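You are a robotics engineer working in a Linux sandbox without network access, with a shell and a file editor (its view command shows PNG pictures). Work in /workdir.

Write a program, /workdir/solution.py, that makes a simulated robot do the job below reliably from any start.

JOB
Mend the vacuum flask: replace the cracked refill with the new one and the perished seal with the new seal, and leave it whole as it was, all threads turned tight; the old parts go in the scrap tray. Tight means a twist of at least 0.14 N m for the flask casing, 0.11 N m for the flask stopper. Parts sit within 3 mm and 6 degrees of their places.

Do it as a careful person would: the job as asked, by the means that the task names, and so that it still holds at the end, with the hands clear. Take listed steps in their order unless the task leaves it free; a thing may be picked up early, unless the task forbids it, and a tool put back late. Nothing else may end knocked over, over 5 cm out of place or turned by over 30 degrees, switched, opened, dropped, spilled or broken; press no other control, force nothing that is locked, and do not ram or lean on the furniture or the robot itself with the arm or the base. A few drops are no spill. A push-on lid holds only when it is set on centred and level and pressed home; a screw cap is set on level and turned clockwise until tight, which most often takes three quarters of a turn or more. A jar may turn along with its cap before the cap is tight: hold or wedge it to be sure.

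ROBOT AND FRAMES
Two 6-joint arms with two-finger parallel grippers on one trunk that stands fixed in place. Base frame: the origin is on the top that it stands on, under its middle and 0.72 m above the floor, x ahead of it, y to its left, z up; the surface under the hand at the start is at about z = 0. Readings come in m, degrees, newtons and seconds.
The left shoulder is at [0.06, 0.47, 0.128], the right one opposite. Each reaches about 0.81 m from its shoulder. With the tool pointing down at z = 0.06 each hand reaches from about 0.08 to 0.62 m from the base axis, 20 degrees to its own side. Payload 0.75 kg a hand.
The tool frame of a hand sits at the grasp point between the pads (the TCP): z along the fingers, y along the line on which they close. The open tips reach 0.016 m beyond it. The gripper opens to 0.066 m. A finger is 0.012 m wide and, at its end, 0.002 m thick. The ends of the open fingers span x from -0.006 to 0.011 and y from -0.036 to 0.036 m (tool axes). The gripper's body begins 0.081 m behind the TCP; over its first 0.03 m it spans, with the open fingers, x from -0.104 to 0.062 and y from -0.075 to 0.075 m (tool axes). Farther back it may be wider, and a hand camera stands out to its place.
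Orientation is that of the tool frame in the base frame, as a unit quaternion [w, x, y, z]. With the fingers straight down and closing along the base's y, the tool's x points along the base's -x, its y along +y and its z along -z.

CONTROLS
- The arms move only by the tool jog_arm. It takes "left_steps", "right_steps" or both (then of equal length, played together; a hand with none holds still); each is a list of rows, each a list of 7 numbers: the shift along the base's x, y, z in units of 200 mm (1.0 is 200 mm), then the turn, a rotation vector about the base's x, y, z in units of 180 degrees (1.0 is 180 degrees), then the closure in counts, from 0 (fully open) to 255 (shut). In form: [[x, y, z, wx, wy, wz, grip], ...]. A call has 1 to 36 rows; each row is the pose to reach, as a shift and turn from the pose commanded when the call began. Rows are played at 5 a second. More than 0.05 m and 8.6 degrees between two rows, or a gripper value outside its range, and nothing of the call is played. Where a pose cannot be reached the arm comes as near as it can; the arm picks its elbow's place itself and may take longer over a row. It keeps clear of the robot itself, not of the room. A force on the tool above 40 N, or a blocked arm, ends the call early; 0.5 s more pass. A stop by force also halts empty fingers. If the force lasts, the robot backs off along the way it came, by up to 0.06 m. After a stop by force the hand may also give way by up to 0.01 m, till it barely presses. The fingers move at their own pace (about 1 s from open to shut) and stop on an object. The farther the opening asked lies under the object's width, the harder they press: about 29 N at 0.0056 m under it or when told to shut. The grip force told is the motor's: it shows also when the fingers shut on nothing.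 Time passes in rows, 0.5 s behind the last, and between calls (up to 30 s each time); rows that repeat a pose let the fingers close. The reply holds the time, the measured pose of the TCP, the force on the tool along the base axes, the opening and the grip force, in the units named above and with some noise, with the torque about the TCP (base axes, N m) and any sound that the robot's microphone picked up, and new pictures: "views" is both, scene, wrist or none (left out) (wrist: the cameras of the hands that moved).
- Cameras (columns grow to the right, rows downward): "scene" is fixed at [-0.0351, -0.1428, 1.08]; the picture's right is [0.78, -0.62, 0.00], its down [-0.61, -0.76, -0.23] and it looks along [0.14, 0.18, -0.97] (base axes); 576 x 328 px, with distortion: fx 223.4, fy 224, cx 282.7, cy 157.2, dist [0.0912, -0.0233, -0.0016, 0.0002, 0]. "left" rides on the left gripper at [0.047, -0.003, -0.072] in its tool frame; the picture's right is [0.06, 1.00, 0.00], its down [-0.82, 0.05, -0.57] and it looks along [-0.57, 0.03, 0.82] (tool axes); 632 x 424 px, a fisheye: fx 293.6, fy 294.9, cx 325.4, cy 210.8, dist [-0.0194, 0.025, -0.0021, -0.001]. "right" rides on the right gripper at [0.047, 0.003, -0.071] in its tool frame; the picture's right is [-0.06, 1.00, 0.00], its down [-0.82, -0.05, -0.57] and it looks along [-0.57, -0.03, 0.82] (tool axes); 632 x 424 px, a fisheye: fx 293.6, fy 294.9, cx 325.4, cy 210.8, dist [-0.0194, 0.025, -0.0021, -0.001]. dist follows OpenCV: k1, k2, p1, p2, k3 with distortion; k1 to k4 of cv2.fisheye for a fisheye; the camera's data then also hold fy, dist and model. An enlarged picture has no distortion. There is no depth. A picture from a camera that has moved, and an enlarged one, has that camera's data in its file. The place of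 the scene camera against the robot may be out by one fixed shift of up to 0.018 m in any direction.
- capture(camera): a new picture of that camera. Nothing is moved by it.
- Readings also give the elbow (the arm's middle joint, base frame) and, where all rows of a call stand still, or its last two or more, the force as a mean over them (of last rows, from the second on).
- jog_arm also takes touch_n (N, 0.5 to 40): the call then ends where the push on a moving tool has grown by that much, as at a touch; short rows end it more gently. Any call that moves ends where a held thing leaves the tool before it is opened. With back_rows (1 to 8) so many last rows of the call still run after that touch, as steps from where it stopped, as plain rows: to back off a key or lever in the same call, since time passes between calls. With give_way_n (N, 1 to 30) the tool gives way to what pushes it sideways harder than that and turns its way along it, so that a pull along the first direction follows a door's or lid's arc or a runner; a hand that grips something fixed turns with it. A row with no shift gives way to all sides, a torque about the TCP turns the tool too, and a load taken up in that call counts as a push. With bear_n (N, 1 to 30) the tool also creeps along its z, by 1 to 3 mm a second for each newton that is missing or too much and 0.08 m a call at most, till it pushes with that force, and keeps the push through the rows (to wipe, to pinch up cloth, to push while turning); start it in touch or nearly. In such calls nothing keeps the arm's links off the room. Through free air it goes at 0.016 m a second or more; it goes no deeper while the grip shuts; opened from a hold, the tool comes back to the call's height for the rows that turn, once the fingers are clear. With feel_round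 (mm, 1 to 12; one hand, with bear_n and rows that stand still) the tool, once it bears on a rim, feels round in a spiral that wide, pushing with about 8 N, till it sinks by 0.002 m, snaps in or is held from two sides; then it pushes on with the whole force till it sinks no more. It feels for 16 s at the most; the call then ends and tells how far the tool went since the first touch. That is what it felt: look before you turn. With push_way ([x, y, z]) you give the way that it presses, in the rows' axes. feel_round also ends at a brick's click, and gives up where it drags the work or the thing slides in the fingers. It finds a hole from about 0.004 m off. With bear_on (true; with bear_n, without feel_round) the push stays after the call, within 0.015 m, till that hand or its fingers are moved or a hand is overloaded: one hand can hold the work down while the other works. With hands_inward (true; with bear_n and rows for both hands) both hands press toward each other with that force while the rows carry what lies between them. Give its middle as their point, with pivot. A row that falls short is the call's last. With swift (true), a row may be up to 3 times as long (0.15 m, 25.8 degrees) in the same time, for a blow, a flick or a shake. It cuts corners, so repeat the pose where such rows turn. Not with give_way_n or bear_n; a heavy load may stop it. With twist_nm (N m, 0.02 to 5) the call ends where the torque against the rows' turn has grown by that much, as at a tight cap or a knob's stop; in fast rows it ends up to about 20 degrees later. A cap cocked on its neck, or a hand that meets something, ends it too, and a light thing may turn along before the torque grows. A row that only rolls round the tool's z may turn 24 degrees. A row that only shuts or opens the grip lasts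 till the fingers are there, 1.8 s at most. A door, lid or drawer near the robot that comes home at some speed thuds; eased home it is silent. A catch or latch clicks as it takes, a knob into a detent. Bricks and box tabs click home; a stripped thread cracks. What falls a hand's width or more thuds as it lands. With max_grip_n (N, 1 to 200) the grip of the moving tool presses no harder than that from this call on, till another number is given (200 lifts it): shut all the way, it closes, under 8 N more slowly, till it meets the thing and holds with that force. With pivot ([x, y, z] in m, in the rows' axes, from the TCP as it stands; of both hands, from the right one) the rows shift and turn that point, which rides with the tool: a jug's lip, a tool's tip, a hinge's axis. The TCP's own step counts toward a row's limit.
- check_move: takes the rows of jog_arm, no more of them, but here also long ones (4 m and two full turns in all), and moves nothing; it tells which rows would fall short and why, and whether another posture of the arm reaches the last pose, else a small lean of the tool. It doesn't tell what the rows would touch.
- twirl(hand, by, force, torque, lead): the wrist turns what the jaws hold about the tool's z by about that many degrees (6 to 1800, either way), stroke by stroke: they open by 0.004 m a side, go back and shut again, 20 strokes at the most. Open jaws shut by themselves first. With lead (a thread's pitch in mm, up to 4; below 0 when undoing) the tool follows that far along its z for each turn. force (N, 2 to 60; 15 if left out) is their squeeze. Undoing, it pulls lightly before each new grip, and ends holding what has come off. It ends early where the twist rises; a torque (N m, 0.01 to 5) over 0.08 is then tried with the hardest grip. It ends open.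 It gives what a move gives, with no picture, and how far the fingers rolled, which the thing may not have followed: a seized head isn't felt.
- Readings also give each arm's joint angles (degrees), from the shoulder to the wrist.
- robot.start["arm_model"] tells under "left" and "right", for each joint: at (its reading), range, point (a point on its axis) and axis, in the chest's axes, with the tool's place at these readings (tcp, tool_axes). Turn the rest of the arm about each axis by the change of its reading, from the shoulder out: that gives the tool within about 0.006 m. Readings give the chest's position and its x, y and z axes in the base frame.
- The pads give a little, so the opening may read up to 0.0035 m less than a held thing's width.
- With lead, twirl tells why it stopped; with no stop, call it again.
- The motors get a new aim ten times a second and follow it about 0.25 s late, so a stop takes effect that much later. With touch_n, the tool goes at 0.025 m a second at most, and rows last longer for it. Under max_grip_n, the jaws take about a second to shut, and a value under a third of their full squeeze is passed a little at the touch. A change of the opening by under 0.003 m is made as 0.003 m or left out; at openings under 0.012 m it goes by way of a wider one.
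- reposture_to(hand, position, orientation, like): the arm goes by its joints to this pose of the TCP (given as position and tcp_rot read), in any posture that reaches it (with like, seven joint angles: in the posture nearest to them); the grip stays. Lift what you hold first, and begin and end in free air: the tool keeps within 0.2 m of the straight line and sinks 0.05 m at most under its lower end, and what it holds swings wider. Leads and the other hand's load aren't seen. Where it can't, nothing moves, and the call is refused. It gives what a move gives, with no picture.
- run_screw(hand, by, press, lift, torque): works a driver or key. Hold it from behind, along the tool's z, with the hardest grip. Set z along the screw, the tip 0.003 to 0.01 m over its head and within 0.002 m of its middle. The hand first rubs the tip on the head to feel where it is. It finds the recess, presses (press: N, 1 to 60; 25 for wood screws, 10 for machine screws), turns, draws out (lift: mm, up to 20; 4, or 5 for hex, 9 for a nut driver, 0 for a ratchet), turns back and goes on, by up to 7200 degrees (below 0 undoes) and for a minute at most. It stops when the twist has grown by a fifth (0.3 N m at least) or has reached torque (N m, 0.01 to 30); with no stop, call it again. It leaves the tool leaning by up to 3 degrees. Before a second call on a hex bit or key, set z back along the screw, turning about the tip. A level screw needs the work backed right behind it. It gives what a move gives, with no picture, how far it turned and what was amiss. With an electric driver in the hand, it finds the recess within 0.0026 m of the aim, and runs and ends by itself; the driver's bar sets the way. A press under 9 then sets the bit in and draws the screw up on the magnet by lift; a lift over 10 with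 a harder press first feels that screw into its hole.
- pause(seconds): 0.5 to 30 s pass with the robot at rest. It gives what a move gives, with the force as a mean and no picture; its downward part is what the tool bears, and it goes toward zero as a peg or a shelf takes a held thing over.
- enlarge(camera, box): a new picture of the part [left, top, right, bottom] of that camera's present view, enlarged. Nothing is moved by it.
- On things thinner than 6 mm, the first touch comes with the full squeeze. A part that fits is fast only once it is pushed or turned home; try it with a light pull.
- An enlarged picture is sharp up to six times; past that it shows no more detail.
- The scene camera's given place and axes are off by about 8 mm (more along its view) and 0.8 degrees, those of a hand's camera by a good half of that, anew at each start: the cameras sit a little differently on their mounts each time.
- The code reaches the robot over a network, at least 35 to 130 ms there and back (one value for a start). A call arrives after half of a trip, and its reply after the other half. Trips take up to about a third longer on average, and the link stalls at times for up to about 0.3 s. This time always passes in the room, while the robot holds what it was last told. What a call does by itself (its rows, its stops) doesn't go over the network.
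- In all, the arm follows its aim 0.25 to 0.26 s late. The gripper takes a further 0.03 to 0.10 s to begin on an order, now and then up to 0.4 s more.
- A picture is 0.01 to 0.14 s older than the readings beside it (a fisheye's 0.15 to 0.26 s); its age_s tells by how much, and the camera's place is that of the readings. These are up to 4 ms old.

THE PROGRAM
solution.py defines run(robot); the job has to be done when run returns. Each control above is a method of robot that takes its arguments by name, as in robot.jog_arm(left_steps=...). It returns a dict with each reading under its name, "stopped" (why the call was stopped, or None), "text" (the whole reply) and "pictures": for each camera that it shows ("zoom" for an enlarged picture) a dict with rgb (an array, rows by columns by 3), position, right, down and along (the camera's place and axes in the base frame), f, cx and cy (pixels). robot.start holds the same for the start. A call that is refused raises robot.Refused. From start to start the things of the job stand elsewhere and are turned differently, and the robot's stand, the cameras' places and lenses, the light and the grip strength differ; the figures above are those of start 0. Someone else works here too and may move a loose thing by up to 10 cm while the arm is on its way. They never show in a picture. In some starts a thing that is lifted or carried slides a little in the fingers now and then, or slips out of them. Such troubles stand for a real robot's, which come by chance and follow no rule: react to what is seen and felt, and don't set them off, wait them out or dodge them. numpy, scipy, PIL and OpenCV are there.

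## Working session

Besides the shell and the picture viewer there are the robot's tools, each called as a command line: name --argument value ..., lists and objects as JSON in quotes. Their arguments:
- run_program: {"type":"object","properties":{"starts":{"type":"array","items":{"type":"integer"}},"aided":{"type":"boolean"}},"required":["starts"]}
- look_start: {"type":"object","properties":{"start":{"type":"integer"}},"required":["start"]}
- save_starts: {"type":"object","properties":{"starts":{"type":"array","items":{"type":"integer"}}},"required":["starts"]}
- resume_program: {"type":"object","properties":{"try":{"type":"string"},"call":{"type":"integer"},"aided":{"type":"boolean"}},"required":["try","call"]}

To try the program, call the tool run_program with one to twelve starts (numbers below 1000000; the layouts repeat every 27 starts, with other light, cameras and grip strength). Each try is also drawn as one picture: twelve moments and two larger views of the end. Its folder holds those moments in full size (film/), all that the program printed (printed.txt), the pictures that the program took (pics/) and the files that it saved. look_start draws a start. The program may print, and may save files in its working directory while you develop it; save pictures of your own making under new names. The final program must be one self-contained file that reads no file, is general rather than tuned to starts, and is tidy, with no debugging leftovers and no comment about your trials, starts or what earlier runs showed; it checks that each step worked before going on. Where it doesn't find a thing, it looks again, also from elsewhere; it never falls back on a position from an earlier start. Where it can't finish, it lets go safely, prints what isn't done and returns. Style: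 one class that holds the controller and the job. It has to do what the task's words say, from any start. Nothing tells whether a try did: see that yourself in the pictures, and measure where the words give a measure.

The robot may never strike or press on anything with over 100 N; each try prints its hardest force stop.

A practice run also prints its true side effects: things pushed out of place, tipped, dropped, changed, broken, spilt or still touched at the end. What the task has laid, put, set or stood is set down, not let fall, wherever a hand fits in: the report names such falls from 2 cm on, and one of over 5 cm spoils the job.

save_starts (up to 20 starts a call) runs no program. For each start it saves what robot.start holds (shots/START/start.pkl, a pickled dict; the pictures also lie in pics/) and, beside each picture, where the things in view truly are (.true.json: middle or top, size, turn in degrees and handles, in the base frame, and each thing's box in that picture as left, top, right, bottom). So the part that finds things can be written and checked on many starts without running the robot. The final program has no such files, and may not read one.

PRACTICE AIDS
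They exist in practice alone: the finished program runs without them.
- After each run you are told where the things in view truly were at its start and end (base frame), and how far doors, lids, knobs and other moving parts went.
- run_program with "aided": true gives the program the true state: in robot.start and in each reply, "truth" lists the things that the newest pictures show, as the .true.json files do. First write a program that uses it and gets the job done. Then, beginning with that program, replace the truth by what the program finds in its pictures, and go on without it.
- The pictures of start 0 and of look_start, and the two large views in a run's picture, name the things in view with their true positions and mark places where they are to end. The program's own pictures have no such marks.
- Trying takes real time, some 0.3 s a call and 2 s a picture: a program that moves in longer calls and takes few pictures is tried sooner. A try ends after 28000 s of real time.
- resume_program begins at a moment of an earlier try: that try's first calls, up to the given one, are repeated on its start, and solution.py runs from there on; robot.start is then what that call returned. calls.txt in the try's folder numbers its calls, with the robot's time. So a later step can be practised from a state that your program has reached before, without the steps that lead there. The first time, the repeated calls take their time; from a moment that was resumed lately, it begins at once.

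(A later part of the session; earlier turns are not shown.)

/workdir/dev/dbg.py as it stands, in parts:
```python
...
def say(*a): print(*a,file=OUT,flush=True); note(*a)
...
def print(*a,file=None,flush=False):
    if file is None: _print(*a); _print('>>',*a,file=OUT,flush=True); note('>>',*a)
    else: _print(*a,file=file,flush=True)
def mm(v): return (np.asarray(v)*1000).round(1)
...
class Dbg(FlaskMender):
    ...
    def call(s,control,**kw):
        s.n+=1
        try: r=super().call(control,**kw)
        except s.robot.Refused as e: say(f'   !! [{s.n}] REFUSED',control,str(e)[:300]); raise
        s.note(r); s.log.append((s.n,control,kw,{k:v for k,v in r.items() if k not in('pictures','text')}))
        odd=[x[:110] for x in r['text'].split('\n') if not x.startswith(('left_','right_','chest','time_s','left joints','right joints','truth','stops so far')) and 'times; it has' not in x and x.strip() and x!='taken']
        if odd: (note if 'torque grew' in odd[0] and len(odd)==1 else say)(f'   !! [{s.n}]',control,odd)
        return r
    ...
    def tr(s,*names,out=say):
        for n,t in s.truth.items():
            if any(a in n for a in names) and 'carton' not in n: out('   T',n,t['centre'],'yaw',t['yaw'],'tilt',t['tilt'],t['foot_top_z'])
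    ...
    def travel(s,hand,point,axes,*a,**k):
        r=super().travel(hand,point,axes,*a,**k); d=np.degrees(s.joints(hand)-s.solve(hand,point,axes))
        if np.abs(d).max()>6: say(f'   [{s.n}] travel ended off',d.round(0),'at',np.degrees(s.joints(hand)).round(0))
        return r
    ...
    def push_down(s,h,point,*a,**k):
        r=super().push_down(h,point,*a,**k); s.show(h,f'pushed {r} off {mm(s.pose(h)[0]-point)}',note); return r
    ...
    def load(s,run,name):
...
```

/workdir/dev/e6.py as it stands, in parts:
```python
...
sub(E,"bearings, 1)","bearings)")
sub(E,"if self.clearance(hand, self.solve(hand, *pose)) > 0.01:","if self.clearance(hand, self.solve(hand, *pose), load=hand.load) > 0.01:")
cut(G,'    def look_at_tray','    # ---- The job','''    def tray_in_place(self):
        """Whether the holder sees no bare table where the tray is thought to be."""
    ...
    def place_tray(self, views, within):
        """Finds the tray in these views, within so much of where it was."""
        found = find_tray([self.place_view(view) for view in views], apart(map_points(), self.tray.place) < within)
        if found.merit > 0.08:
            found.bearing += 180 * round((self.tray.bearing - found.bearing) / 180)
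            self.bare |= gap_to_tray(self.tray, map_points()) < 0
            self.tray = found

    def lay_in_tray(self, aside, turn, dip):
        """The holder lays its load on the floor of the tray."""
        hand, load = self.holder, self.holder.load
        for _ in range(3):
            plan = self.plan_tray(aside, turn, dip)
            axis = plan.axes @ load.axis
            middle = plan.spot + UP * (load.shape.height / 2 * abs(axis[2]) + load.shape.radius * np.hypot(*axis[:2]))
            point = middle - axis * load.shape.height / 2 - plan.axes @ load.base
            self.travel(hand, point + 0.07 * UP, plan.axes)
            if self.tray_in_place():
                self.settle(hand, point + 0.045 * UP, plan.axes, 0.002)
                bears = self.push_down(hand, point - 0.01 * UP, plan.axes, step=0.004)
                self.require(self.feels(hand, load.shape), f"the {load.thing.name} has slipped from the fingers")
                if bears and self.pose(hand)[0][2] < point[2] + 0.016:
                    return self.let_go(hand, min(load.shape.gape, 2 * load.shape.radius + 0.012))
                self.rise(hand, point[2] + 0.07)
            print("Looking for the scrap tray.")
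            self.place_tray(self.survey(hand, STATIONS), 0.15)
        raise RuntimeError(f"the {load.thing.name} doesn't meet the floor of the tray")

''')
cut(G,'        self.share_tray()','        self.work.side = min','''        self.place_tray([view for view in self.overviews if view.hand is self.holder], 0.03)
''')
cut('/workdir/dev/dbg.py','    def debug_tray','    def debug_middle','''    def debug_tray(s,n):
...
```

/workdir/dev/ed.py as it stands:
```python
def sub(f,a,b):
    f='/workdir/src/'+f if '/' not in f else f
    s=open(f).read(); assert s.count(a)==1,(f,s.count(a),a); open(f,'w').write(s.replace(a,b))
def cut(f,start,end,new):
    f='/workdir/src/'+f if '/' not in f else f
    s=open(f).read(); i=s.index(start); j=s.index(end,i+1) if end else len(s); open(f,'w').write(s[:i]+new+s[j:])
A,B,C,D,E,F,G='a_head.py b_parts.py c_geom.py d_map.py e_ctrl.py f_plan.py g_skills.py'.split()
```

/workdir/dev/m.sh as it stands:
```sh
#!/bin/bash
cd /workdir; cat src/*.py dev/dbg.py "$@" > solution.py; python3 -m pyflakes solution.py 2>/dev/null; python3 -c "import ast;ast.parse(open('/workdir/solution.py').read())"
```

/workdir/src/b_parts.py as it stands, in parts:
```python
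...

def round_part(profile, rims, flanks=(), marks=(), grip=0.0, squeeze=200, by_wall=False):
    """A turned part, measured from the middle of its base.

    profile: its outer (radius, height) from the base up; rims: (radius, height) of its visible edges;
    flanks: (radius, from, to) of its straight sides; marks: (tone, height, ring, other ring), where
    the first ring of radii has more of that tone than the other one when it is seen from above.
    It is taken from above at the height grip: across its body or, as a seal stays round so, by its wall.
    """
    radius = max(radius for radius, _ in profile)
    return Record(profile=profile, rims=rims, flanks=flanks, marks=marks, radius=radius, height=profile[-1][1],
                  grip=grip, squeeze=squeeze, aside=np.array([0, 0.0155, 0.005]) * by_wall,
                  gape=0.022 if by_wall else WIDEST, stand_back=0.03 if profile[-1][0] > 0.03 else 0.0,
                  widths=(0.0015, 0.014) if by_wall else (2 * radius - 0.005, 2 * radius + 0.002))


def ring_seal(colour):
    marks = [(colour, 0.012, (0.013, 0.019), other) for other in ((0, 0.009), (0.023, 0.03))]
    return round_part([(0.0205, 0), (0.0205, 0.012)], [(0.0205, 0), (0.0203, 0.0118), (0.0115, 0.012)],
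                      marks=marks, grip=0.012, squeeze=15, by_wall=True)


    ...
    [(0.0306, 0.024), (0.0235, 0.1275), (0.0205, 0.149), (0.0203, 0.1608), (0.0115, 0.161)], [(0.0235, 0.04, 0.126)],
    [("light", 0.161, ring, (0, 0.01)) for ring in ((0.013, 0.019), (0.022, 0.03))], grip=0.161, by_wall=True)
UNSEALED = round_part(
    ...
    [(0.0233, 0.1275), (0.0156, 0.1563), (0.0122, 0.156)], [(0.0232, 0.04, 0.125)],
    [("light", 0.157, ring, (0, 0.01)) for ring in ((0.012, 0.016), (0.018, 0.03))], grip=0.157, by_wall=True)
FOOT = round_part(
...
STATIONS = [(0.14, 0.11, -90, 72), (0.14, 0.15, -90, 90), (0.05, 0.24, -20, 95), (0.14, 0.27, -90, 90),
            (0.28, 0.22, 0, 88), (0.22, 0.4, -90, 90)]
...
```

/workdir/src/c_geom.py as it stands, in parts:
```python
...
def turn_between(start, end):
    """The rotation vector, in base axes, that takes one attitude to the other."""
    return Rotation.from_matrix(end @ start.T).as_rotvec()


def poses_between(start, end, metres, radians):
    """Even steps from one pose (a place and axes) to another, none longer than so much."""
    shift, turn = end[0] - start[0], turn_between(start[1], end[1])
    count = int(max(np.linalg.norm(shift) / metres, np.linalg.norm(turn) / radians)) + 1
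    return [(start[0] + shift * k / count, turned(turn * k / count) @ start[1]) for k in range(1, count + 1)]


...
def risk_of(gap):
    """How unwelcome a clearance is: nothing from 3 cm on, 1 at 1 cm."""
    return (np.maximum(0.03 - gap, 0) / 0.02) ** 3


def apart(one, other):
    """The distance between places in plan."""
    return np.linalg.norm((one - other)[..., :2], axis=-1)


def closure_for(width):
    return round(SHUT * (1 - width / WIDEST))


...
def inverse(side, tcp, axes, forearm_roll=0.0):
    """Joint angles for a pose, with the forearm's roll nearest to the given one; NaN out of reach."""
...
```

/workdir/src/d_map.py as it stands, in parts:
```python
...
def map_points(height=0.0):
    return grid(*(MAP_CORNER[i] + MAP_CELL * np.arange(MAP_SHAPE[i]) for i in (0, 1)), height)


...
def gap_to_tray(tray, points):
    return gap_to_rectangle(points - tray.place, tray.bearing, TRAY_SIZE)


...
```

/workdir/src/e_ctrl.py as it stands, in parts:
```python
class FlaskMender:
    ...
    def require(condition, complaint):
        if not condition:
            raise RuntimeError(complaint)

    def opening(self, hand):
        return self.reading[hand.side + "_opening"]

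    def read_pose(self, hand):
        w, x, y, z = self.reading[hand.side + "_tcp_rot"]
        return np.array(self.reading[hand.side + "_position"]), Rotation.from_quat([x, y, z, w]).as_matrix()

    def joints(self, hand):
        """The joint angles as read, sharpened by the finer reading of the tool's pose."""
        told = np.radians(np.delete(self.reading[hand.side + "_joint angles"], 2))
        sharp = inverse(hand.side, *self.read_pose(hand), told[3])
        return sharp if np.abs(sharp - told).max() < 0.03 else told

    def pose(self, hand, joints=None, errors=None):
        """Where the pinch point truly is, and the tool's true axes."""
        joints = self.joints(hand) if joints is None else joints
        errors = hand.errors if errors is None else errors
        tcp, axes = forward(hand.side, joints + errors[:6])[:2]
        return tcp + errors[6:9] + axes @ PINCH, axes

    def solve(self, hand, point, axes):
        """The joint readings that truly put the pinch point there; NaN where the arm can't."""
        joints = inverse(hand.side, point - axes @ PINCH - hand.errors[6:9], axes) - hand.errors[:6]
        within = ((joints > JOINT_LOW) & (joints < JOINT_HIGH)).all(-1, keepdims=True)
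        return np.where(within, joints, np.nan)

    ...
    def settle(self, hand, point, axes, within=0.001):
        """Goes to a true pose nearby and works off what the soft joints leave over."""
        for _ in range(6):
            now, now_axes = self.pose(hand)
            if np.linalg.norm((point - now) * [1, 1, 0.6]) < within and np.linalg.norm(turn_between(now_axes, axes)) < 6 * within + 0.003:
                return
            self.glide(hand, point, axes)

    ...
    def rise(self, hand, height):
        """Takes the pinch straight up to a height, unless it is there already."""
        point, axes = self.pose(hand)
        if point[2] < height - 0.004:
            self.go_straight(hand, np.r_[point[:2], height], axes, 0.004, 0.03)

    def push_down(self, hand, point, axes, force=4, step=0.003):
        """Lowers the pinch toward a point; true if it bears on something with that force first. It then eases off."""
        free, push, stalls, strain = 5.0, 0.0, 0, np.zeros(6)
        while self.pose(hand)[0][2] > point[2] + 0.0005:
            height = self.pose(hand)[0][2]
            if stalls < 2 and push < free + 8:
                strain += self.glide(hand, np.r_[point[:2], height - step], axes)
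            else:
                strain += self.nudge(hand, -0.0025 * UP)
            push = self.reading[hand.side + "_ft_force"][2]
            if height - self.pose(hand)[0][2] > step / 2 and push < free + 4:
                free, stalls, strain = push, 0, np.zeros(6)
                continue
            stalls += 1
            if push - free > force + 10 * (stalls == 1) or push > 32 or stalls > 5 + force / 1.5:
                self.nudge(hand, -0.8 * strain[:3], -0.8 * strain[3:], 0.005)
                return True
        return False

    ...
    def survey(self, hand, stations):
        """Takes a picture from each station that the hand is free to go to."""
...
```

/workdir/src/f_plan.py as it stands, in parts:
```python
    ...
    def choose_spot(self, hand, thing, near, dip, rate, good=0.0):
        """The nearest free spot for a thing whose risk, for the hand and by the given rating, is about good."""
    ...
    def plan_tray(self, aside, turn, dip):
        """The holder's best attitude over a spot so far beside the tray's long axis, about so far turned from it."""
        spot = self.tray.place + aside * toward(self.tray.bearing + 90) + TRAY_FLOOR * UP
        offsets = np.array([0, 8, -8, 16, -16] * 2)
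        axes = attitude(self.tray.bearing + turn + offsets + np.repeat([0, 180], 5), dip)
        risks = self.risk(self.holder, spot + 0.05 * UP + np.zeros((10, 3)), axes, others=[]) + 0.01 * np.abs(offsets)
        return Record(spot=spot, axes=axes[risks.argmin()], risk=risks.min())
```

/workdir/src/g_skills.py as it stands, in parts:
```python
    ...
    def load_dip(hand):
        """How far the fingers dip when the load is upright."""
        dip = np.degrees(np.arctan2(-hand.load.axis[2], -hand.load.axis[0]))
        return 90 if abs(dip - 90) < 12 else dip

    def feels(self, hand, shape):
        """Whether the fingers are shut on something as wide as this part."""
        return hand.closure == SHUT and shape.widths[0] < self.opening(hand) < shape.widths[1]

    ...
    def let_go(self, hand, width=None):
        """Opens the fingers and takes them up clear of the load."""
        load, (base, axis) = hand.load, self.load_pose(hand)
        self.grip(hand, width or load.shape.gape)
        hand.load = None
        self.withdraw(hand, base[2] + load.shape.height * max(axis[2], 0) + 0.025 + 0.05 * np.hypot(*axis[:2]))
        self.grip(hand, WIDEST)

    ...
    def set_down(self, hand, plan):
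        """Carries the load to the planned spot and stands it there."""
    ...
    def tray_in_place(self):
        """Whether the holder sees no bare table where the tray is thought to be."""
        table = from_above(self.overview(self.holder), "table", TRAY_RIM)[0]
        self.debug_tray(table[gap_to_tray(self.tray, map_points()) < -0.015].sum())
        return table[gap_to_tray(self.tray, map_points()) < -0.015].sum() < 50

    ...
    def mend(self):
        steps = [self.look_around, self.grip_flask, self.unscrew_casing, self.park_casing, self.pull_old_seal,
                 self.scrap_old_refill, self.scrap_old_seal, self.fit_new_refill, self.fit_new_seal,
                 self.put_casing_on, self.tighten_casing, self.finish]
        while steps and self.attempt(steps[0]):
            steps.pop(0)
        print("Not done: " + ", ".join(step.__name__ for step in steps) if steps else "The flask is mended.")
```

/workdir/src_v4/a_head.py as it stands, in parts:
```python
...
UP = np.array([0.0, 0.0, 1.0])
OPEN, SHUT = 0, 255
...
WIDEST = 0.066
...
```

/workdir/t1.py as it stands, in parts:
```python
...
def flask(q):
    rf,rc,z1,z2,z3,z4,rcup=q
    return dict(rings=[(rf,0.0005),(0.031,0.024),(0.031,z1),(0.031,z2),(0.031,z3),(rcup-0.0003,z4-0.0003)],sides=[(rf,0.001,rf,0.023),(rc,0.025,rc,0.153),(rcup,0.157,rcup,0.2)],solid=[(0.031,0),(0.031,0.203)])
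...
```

```bash
cd /workdir/dev; cat > e7.py <<'P'
from ed import *
sub(E,"free, stalls, strain = push, 0, np.zeros(6)","free, stalls, strain = max(push, 0), 0, np.zeros(6)")
sub(G,"            self.bare |= gap_to_tray(self.tray, map_points()) < 0\n","")
sub(B,"grip=0.0, squeeze=200, by_wall=False):","grip=0.0, squeeze=200, wall=0.0):")
sub(B,"    It is taken from above at the height grip: across its body or, as a seal stays round so, by its wall.","    It is taken at the height grip: across its body or, as a seal stays round so, by its wall to that depth.")
sub(B,"aside=np.array([0, 0.0155, 0.005]) * by_wall,\n                  gape=0.022 if by_wall else","aside=np.array([0, 0.0155 * bool(wall), wall]),\n                  gape=0.022 if wall else")
sub(B,"(0.0015, 0.014) if by_wall","(0.0015, 0.014) if wall")
sub(B,"squeeze=15, by_wall=True","squeeze=15, wall=0.008")
sub(B,"grip=0.161, by_wall=True","grip=0.161, wall=0.005")
sub(B,"grip=0.157, by_wall=True","grip=0.157, wall=0.005")
cut(G,'''        for _ in range(3):
            plan = self.plan_tray(aside''','    # ---- The job','''        plan = self.plan_tray(aside, turn, dip)
        axis = plan.axes @ load.axis
        middle = plan.spot + UP * (load.shape.height / 2 * abs(axis[2]) + load.shape.radius * np.hypot(*axis[:2]))
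        point = middle - axis * load.shape.height / 2 - plan.axes @ load.base
        self.travel(hand, point + 0.06 * UP, plan.axes)
        if self.tray_in_place():
            self.settle(hand, point + 0.04 * UP, plan.axes, 0.002)
            bears = self.push_down(hand, point - 0.012 * UP, plan.axes, step=0.004)
            self.require(self.feels(hand, load.shape), f"the {load.thing.name} has slipped from the fingers")
            if bears and self.pose(hand)[0][2] < point[2] + 0.016:
                return self.let_go(hand, min(load.shape.gape, 2 * load.shape.radius + 0.012))
            self.rise(hand, point[2] + 0.06)
        print("Looking for the scrap tray.")
        self.set_down(hand, self.choose_spot(hand, load.thing, self.flask.place, self.load_dip(hand),
                                             lambda: risk_of(gap_to_tray(self.tray, load.thing.place) - 0.1)))
        self.place_tray(self.survey(hand, STATIONS), 0.15)
        raise RuntimeError("the scrap tray was not in its place")

''')
sub(E,"self.solve(hand, *pose), load=hand.load) > 0.01:","self.solve(hand, *pose), load=hand.load) > 0.01:")
P
python3 e7.py; cat >> dbg.py <<'P'
FAULTS=[]
def with_faults(s):
    """FAULTS: list of dict(name, when(s,hand,base), mode)"""
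    orig=s.play
    def play(hand,poses,closure=None,**o):
        f=next((f for f in FAULTS if hand.load and hand.load.thing.name==f['name']),None)
        if f and closure is None and len(poses):
            q=s.joints(hand)
            for k,(p,a) in enumerate(poses):
                j=inverse(hand.side,p,a,q[3]); pt,ax=s.pose(hand,j); base=pt+ax@hand.load.base
                if f['when'](s,hand,base):
                    FAULTS.remove(f); tcp,axes=s.read_pose(hand); part=[x for pair in zip([(tcp,axes),*poses[:k+3]],poses[:k+3]) for x in poses_between(*pair,0.048,0.145)][-36:]
                    w=closure_for(min(WIDEST,s.opening(hand)+0.012))
                    rows=[[*((p-tcp)/0.2).tolist(),*(turn_between(axes,a)/np.pi).tolist(),SHUT if i<len(part)-3 else w] for i,(p,a) in enumerate(part)]
                    s.call('jog_arm',**{hand.side+'_steps':rows},views='none'); s.call('pause',seconds=1.0); orig(hand,[s.read_pose(hand)],SHUT)
                    say(f'   [{s.n}] FAULT dropped {f["name"]} at',mm(base)); s.call('capture',camera='scene'); s.tr(f['name'].split()[-1],'cup')
                    raise RuntimeError('the held thing left the tool')
        return orig(hand,poses,closure,**o)
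    s.play=play
P
cat > t_drop.py <<'P'
def main(s):
    s.load('046_start11','unscrew_casing'); s.n=243
    FAULTS.append(dict(name='casing',when=lambda s,h,b:b[2]>0.12))
    FAULTS.append(dict(name='casing',when=lambda s,h,b:apart(b,s.flask.place)>0.075))
    global UNTIL; UNTIL='park_casing'
    with_faults(s); s.mend()
P
cd ..; dev/m.sh dev/t_drop.py
```

```text
(no output)
```

resume_program --try "046_start11" --call 243 --aided true

```text
start 11: the program ran to its end; ended at 429 s after 96 calls; force stops 1, the hardest at 48 N; side effects: vac foot is still touched; picture: runs/047_start11/film.png
truly, at the start (base frame, m): flask foot middle [0.046, -0.279, 0.018], turned -87.0 degrees; new refill middle [0.039, -0.199, 0.073], turned 20.0 degrees; new seal middle [0.138, -0.166, 0.006], turned -5.0 degrees; flask casing middle [0.046, -0.279, 0.103], turned -87.0 degrees; flask cup middle [0.046, -0.279, 0.179], turned -87.0 degrees; scrap tray top [0.05, 0.226, 0.004], turned -67.0 degrees; leaflet middle [0.312, 0.273, 0.133], turned -86.0 degrees; carton of flask cups middle [0.49, -0.45, 0.045], turned -85.0 degrees; mug middle [0.5, -0.22, 0.048], turned 110.0 degrees
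truly, at the end (base frame, m): flask foot middle [0.323, -0.174, 0.019], turned -132.0 degrees; new refill middle [0.039, -0.199, 0.073], turned 20.0 degrees; new seal middle [0.138, -0.166, 0.006], turned -5.0 degrees; flask casing middle [0.32, -0.172, 0.11], turned -105.0 degrees; flask cup middle [0.318, -0.171, 0.186], turned -98.0 degrees; scrap tray top [0.05, 0.226, 0.004], turned -67.0 degrees; mug middle [0.5, -0.22, 0.048], turned 110.0 degrees; carton of flask cups middle [0.49, -0.45, 0.045], turned -85.0 degrees; leaflet middle [0.312, 0.273, 0.133], turned -86.0 degrees
park_casing: the held thing left the tool
The casing has left the right hand.
park_casing: a hand has lost the flask
park_casing: stopped in row 4 (right hand): the force on the tool passed its limit at 48 N (the readings are from after the stop); the commanded pose is now the measured one
park_casing: a hand has lost the flask
```

```bash
cd /workdir; wc -l src/*; cat src/a_head.py src/b_parts.py
```

```text
   54 src/a_head.py
   82 src/b_parts.py
  298 src/c_geom.py
  120 src/d_map.py
  566 src/e_ctrl.py
  107 src/f_plan.py
  576 src/g_skills.py
 1803 total
"""Mends the vacuum flask with two arms.

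The hand on the side of the spare parts (the worker) handles things from above;
the hand on the side of the scrap tray (the holder) steadies the foot and takes
the old parts away. Things are found in the pictures of the hand cameras, and
each close look also refines a model of where the hands truly are.
"""
from itertools import takewhile
from types import SimpleNamespace as Record

import cv2
import numpy as np
from scipy.optimize import least_squares
from scipy.spatial import ConvexHull
from scipy.spatial.distance import cdist
from scipy.spatial.transform import Rotation

UP = np.array([0.0, 0.0, 1.0])
OPEN, SHUT = 0, 255

# ---- The robot (metres; points of a hand are in its tool frame) ----

SHOULDER = {"left": np.array([0.06, 0.47, 0.128]), "right": np.array([0.06, -0.47, 0.128])}
JOINT_SIGN = {"left": np.array([-1, 1, 1, -1, 1, -1]), "right": np.ones(6)}
JOINT_LOW = np.radians([-170, -100, 38, -165, -100, -168])
JOINT_HIGH = np.radians([170, 66, 168, 165, 122, 168])
# How far a joint's command may lead it either way before friction lets it follow.
JOINT_PLAY = np.radians([0.14, 0.38, 0.27, 0.16, 0.16, 0.12])
UPPER_ARM, ELBOW_KINK = np.hypot(0.3, 0.05955), np.arctan2(0.05955, 0.3)
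FOREARM, WRIST_TO_TCP = 0.3, 0.1997
WIDEST = 0.066
FINGERTIPS = np.array([0.0025, 0.0, 0.016])
PINCH = np.array([0.001, 0.0, 0.016])
CAMERA_AT = {"left": np.array([0.0472, -0.0028, -0.0715]), "right": np.array([0.0472, 0.0028, -0.0715])}
CAMERA_AXES = {
    "left": np.array([[0.06, 0.9982, 0.0], [-0.8174, 0.0492, -0.574], [-0.573, 0.0344, 0.8188]]).T,
    "right": np.array([[-0.06, 0.9982, 0.0], [-0.8174, -0.0492, -0.574], [-0.573, -0.0344, 0.8188]]).T,
}
# Corners of a finger from its tip; the first five lie on the outline that the camera sees.
FINGER = 1e-3 * np.array([
    [14.05, 23.15, -46.7], [5, 1.6, 0], [5, 0, 0], [-5, 0, 0], [-21.9, 4.8, -46.5],
    [-5, 1.6, 0], [33, 31, -58], [33, 6, -58], [-31, 31, -58], [-31, 5, -58], [33, 31, -85], [-31, 5, -85]])
# Balls (x, y, z, radius) that cover one finger, and the rest of the hand.
FINGER_BALLS = 1e-3 * np.array([
    [2.5, 2, 10, 6], [3, 6, -4, 11], [4, 11, -24, 18], [-12, 17, -45, 18], [20, 17, -45, 18], [0, 17, -68, 22]])
HAND_BALLS = 1e-3 * np.array([
    [0, -55, -88, 26], [0, -20, -88, 26], [0, 20, -88, 26], [0, 55, -88, 26], [53, 0, -85, 17],
    [-80, 0, -120, 36], [-45, 0, -120, 25], [0, 0, -120, 38], [0, 0, -160, 38], [0, 0, -200, 42]])
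POST_RADIUS, POST_HEIGHT = 0.055, 0.08
SHAFT_FOOT, SHAFT_WAY, SHAFT_RADIUS = np.array([0.0, 0.0, 0.06]), np.array([-0.287, 0.0, 0.958]), 0.03
# Usual size of an arm's errors: six joint offsets, a shift of its base, a turn of its camera.
ERROR_SIZE = np.r_[np.radians([1.5, 0.8, 0.8, 3, 3, 2]), [0.004] * 3, np.radians([0.5] * 3)]

ERROR_DRIFT = np.r_[np.radians([0.1, 0.15, 0.15, 0.35, 0.35, 0.35]), [0.0004] * 3, np.radians([0.02] * 3)]

# ---- The parts ----


def round_part(profile, rims, flanks=(), marks=(), grip=0.0, squeeze=200, wall=0.0):
    """A turned part, measured from the middle of its base.

    profile: its outer (radius, height) from the base up; rims: (radius, height) of its visible edges;
    flanks: (radius, from, to) of its straight sides; marks: (tone, height, ring, other ring), where
    the first ring of radii has more of that tone than the other one when it is seen from above.
    It is taken at the height grip: across its body or, as a seal stays round so, by its wall to that depth.
    """
    radius = max(radius for radius, _ in profile)
    return Record(profile=profile, rims=rims, flanks=flanks, marks=marks, radius=radius, height=profile[-1][1],
                  grip=grip, squeeze=squeeze, aside=np.array([0, 0.0155 * bool(wall), wall]),
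                  gape=0.022 if wall else WIDEST, stand_back=0.03 if profile[-1][0] > 0.03 else 0.0,
                  widths=(0.0015, 0.014) if wall else (2 * radius - 0.005, 2 * radius + 0.002))


def ring_seal(colour):
    marks = [(colour, 0.012, (0.013, 0.019), other) for other in ((0, 0.009), (0.023, 0.03))]
    return round_part([(0.0205, 0), (0.0205, 0.012)], [(0.0205, 0), (0.0203, 0.0118), (0.0115, 0.012)],
                      marks=marks, grip=0.012, squeeze=15, wall=0.008)


NEW_SEAL, OLD_SEAL = ring_seal("pale"), ring_seal("red")
REFILL = round_part(
    [(0.0235, 0), (0.0235, 0.116), (0.0145, 0.131), (0.0145, 0.1405), (0.0155, 0.141), (0.0155, 0.145)],
    [(0.0233, 0.005), (0.0233, 0.1155), (0.0156, 0.1443), (0.0122, 0.144)], [(0.0232, 0.005, 0.113)],
    [("light", 0.145, (0.012, 0.016), (0, 0.01)), ("light", 0.145, (0.018, 0.03), (0, 0.01))], grip=0.09, squeeze=20)
# The casing keeps its stopper and its cup on throughout.
CASING = round_part(
    [(0.031, 0), (0.031, 0.179)],
    [(0.031, 0.0003), (0.031, 0.07), (0.031, 0.1), (0.031, 0.131), (0.0307, 0.1787)], [(0.031, 0.001, 0.176)],
    [("red", 0.006, (0, 0.031), (0.045, 0.06)), ("pale", 0.179, (0, 0.03), (0.04, 0.055))], grip=0.111)

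# The flask at each stage: whole, without its casing, without the seal as well, and its foot alone.
FLASK = round_part(
    [(0.031, 0), (0.031, 0.203)],
    [(0.0312, 0.0005), (0.031, 0.024), (0.031, 0.094), (0.031, 0.124), (0.031, 0.155), (0.0307, 0.2027)],
    [(0.0312, 0.001, 0.023), (0.031, 0.025, 0.2)],
    [("red", 0.03, (0, 0.031), (0.045, 0.06)), ("pale", 0.203, (0, 0.03), (0.04, 0.055))], grip=0.135)
BODY = [(0.031, 0), (0.031, 0.024), (0.0265, 0.0245), (0.0265, 0.036), (0.0235, 0.0365), (0.0235, 0.128), (0.0145, 0.143)]
SEALED = round_part(
    BODY + [(0.0145, 0.149), (0.0205, 0.1495), (0.0205, 0.161)],
    [(0.0306, 0.024), (0.0235, 0.1275), (0.0205, 0.149), (0.0203, 0.1608), (0.0115, 0.161)], [(0.0235, 0.04, 0.126)],
    [("light", 0.161, ring, (0, 0.01)) for ring in ((0.013, 0.019), (0.022, 0.03))], grip=0.161, wall=0.005)
UNSEALED = round_part(
    BODY + [(0.0145, 0.1525), (0.0155, 0.153), (0.0155, 0.157)],
    [(0.0233, 0.1275), (0.0156, 0.1563), (0.0122, 0.156)], [(0.0232, 0.04, 0.125)],
    [("light", 0.157, ring, (0, 0.01)) for ring in ((0.012, 0.016), (0.018, 0.03))], grip=0.157, wall=0.005)
FOOT = round_part(
    [(0.029, 0), (0.031, 0.002), (0.031, 0.024), (0.0269, 0.0245), (0.0269, 0.036)],
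    [(0.029, 0.0002), (0.0306, 0.024), (0.0261, 0.0357), (0.0245, 0.036)], [(0.0311, 0.003, 0.022), (0.0269, 0.025, 0.034)],
    [("light", 0.024, (0.04, 0.055), (0, 0.029))], grip=0.01)
# Heights over the base of the foot.
SOCKET_FLOOR, CASING_SEAT, THREAD_START, SEAL_SEAT = 0.012, 0.024, 0.03, 0.149

# Each thing's name and shape, and the shape that the flask has with it.
THINGS = [("flask", FLASK, None), ("casing", CASING, FLASK), ("new refill", REFILL, UNSEALED),
          ("new seal", NEW_SEAL, SEALED), ("cracked refill", REFILL, UNSEALED), ("perished seal", OLD_SEAL, SEALED)]
TRAY_SIZE, TRAY_RIM, TRAY_FLOOR = np.array([0.23, 0.15]), 0.03, 0.004

# ---- The room ----

MAP_CORNER, MAP_CELL, MAP_SHAPE = np.array([-0.35, -0.65]), 0.0025, (380, 520)
CLUTTER_HEIGHT, SAFE_HEIGHT = 0.27, 0.32
# Where the left hand looks from (x, y, bearing, dip); the right hand's stations mirror these.
STATIONS = [(0.14, 0.11, -90, 72), (0.14, 0.15, -90, 90), (0.05, 0.24, -20, 95), (0.14, 0.27, -90, 90),
            (0.28, 0.22, 0, 88), (0.22, 0.4, -90, 90)]
MORE_STATIONS = [(0.1, 0.33, -60, 90), (0.2, 0.13, -40, 90), (0.3, 0.35, -130, 90), (0.12, 0.2, -130, 85)]

# ---- The job ----

HOVER, LIFTED = 0.015, 0.29
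ANY_DIP = (90, 75, 60, 50)
MOVING_RISK = 0.7
# How the holder takes a part of the flask from the side.
FOOT_HOLD = Record(shape=FOOT, base=0.0, height=0.013, dip=30, past=0.004)
REFILL_HOLD = Record(shape=REFILL, base=SOCKET_FLOOR, height=0.08, dip=10, past=0.004)
# Degrees that the casing turns with each grip; the twists (N m) at which it is tight, and surely home.
STROKE, TIGHT, HOME_TWIST = 70, 0.14, 0.38
```

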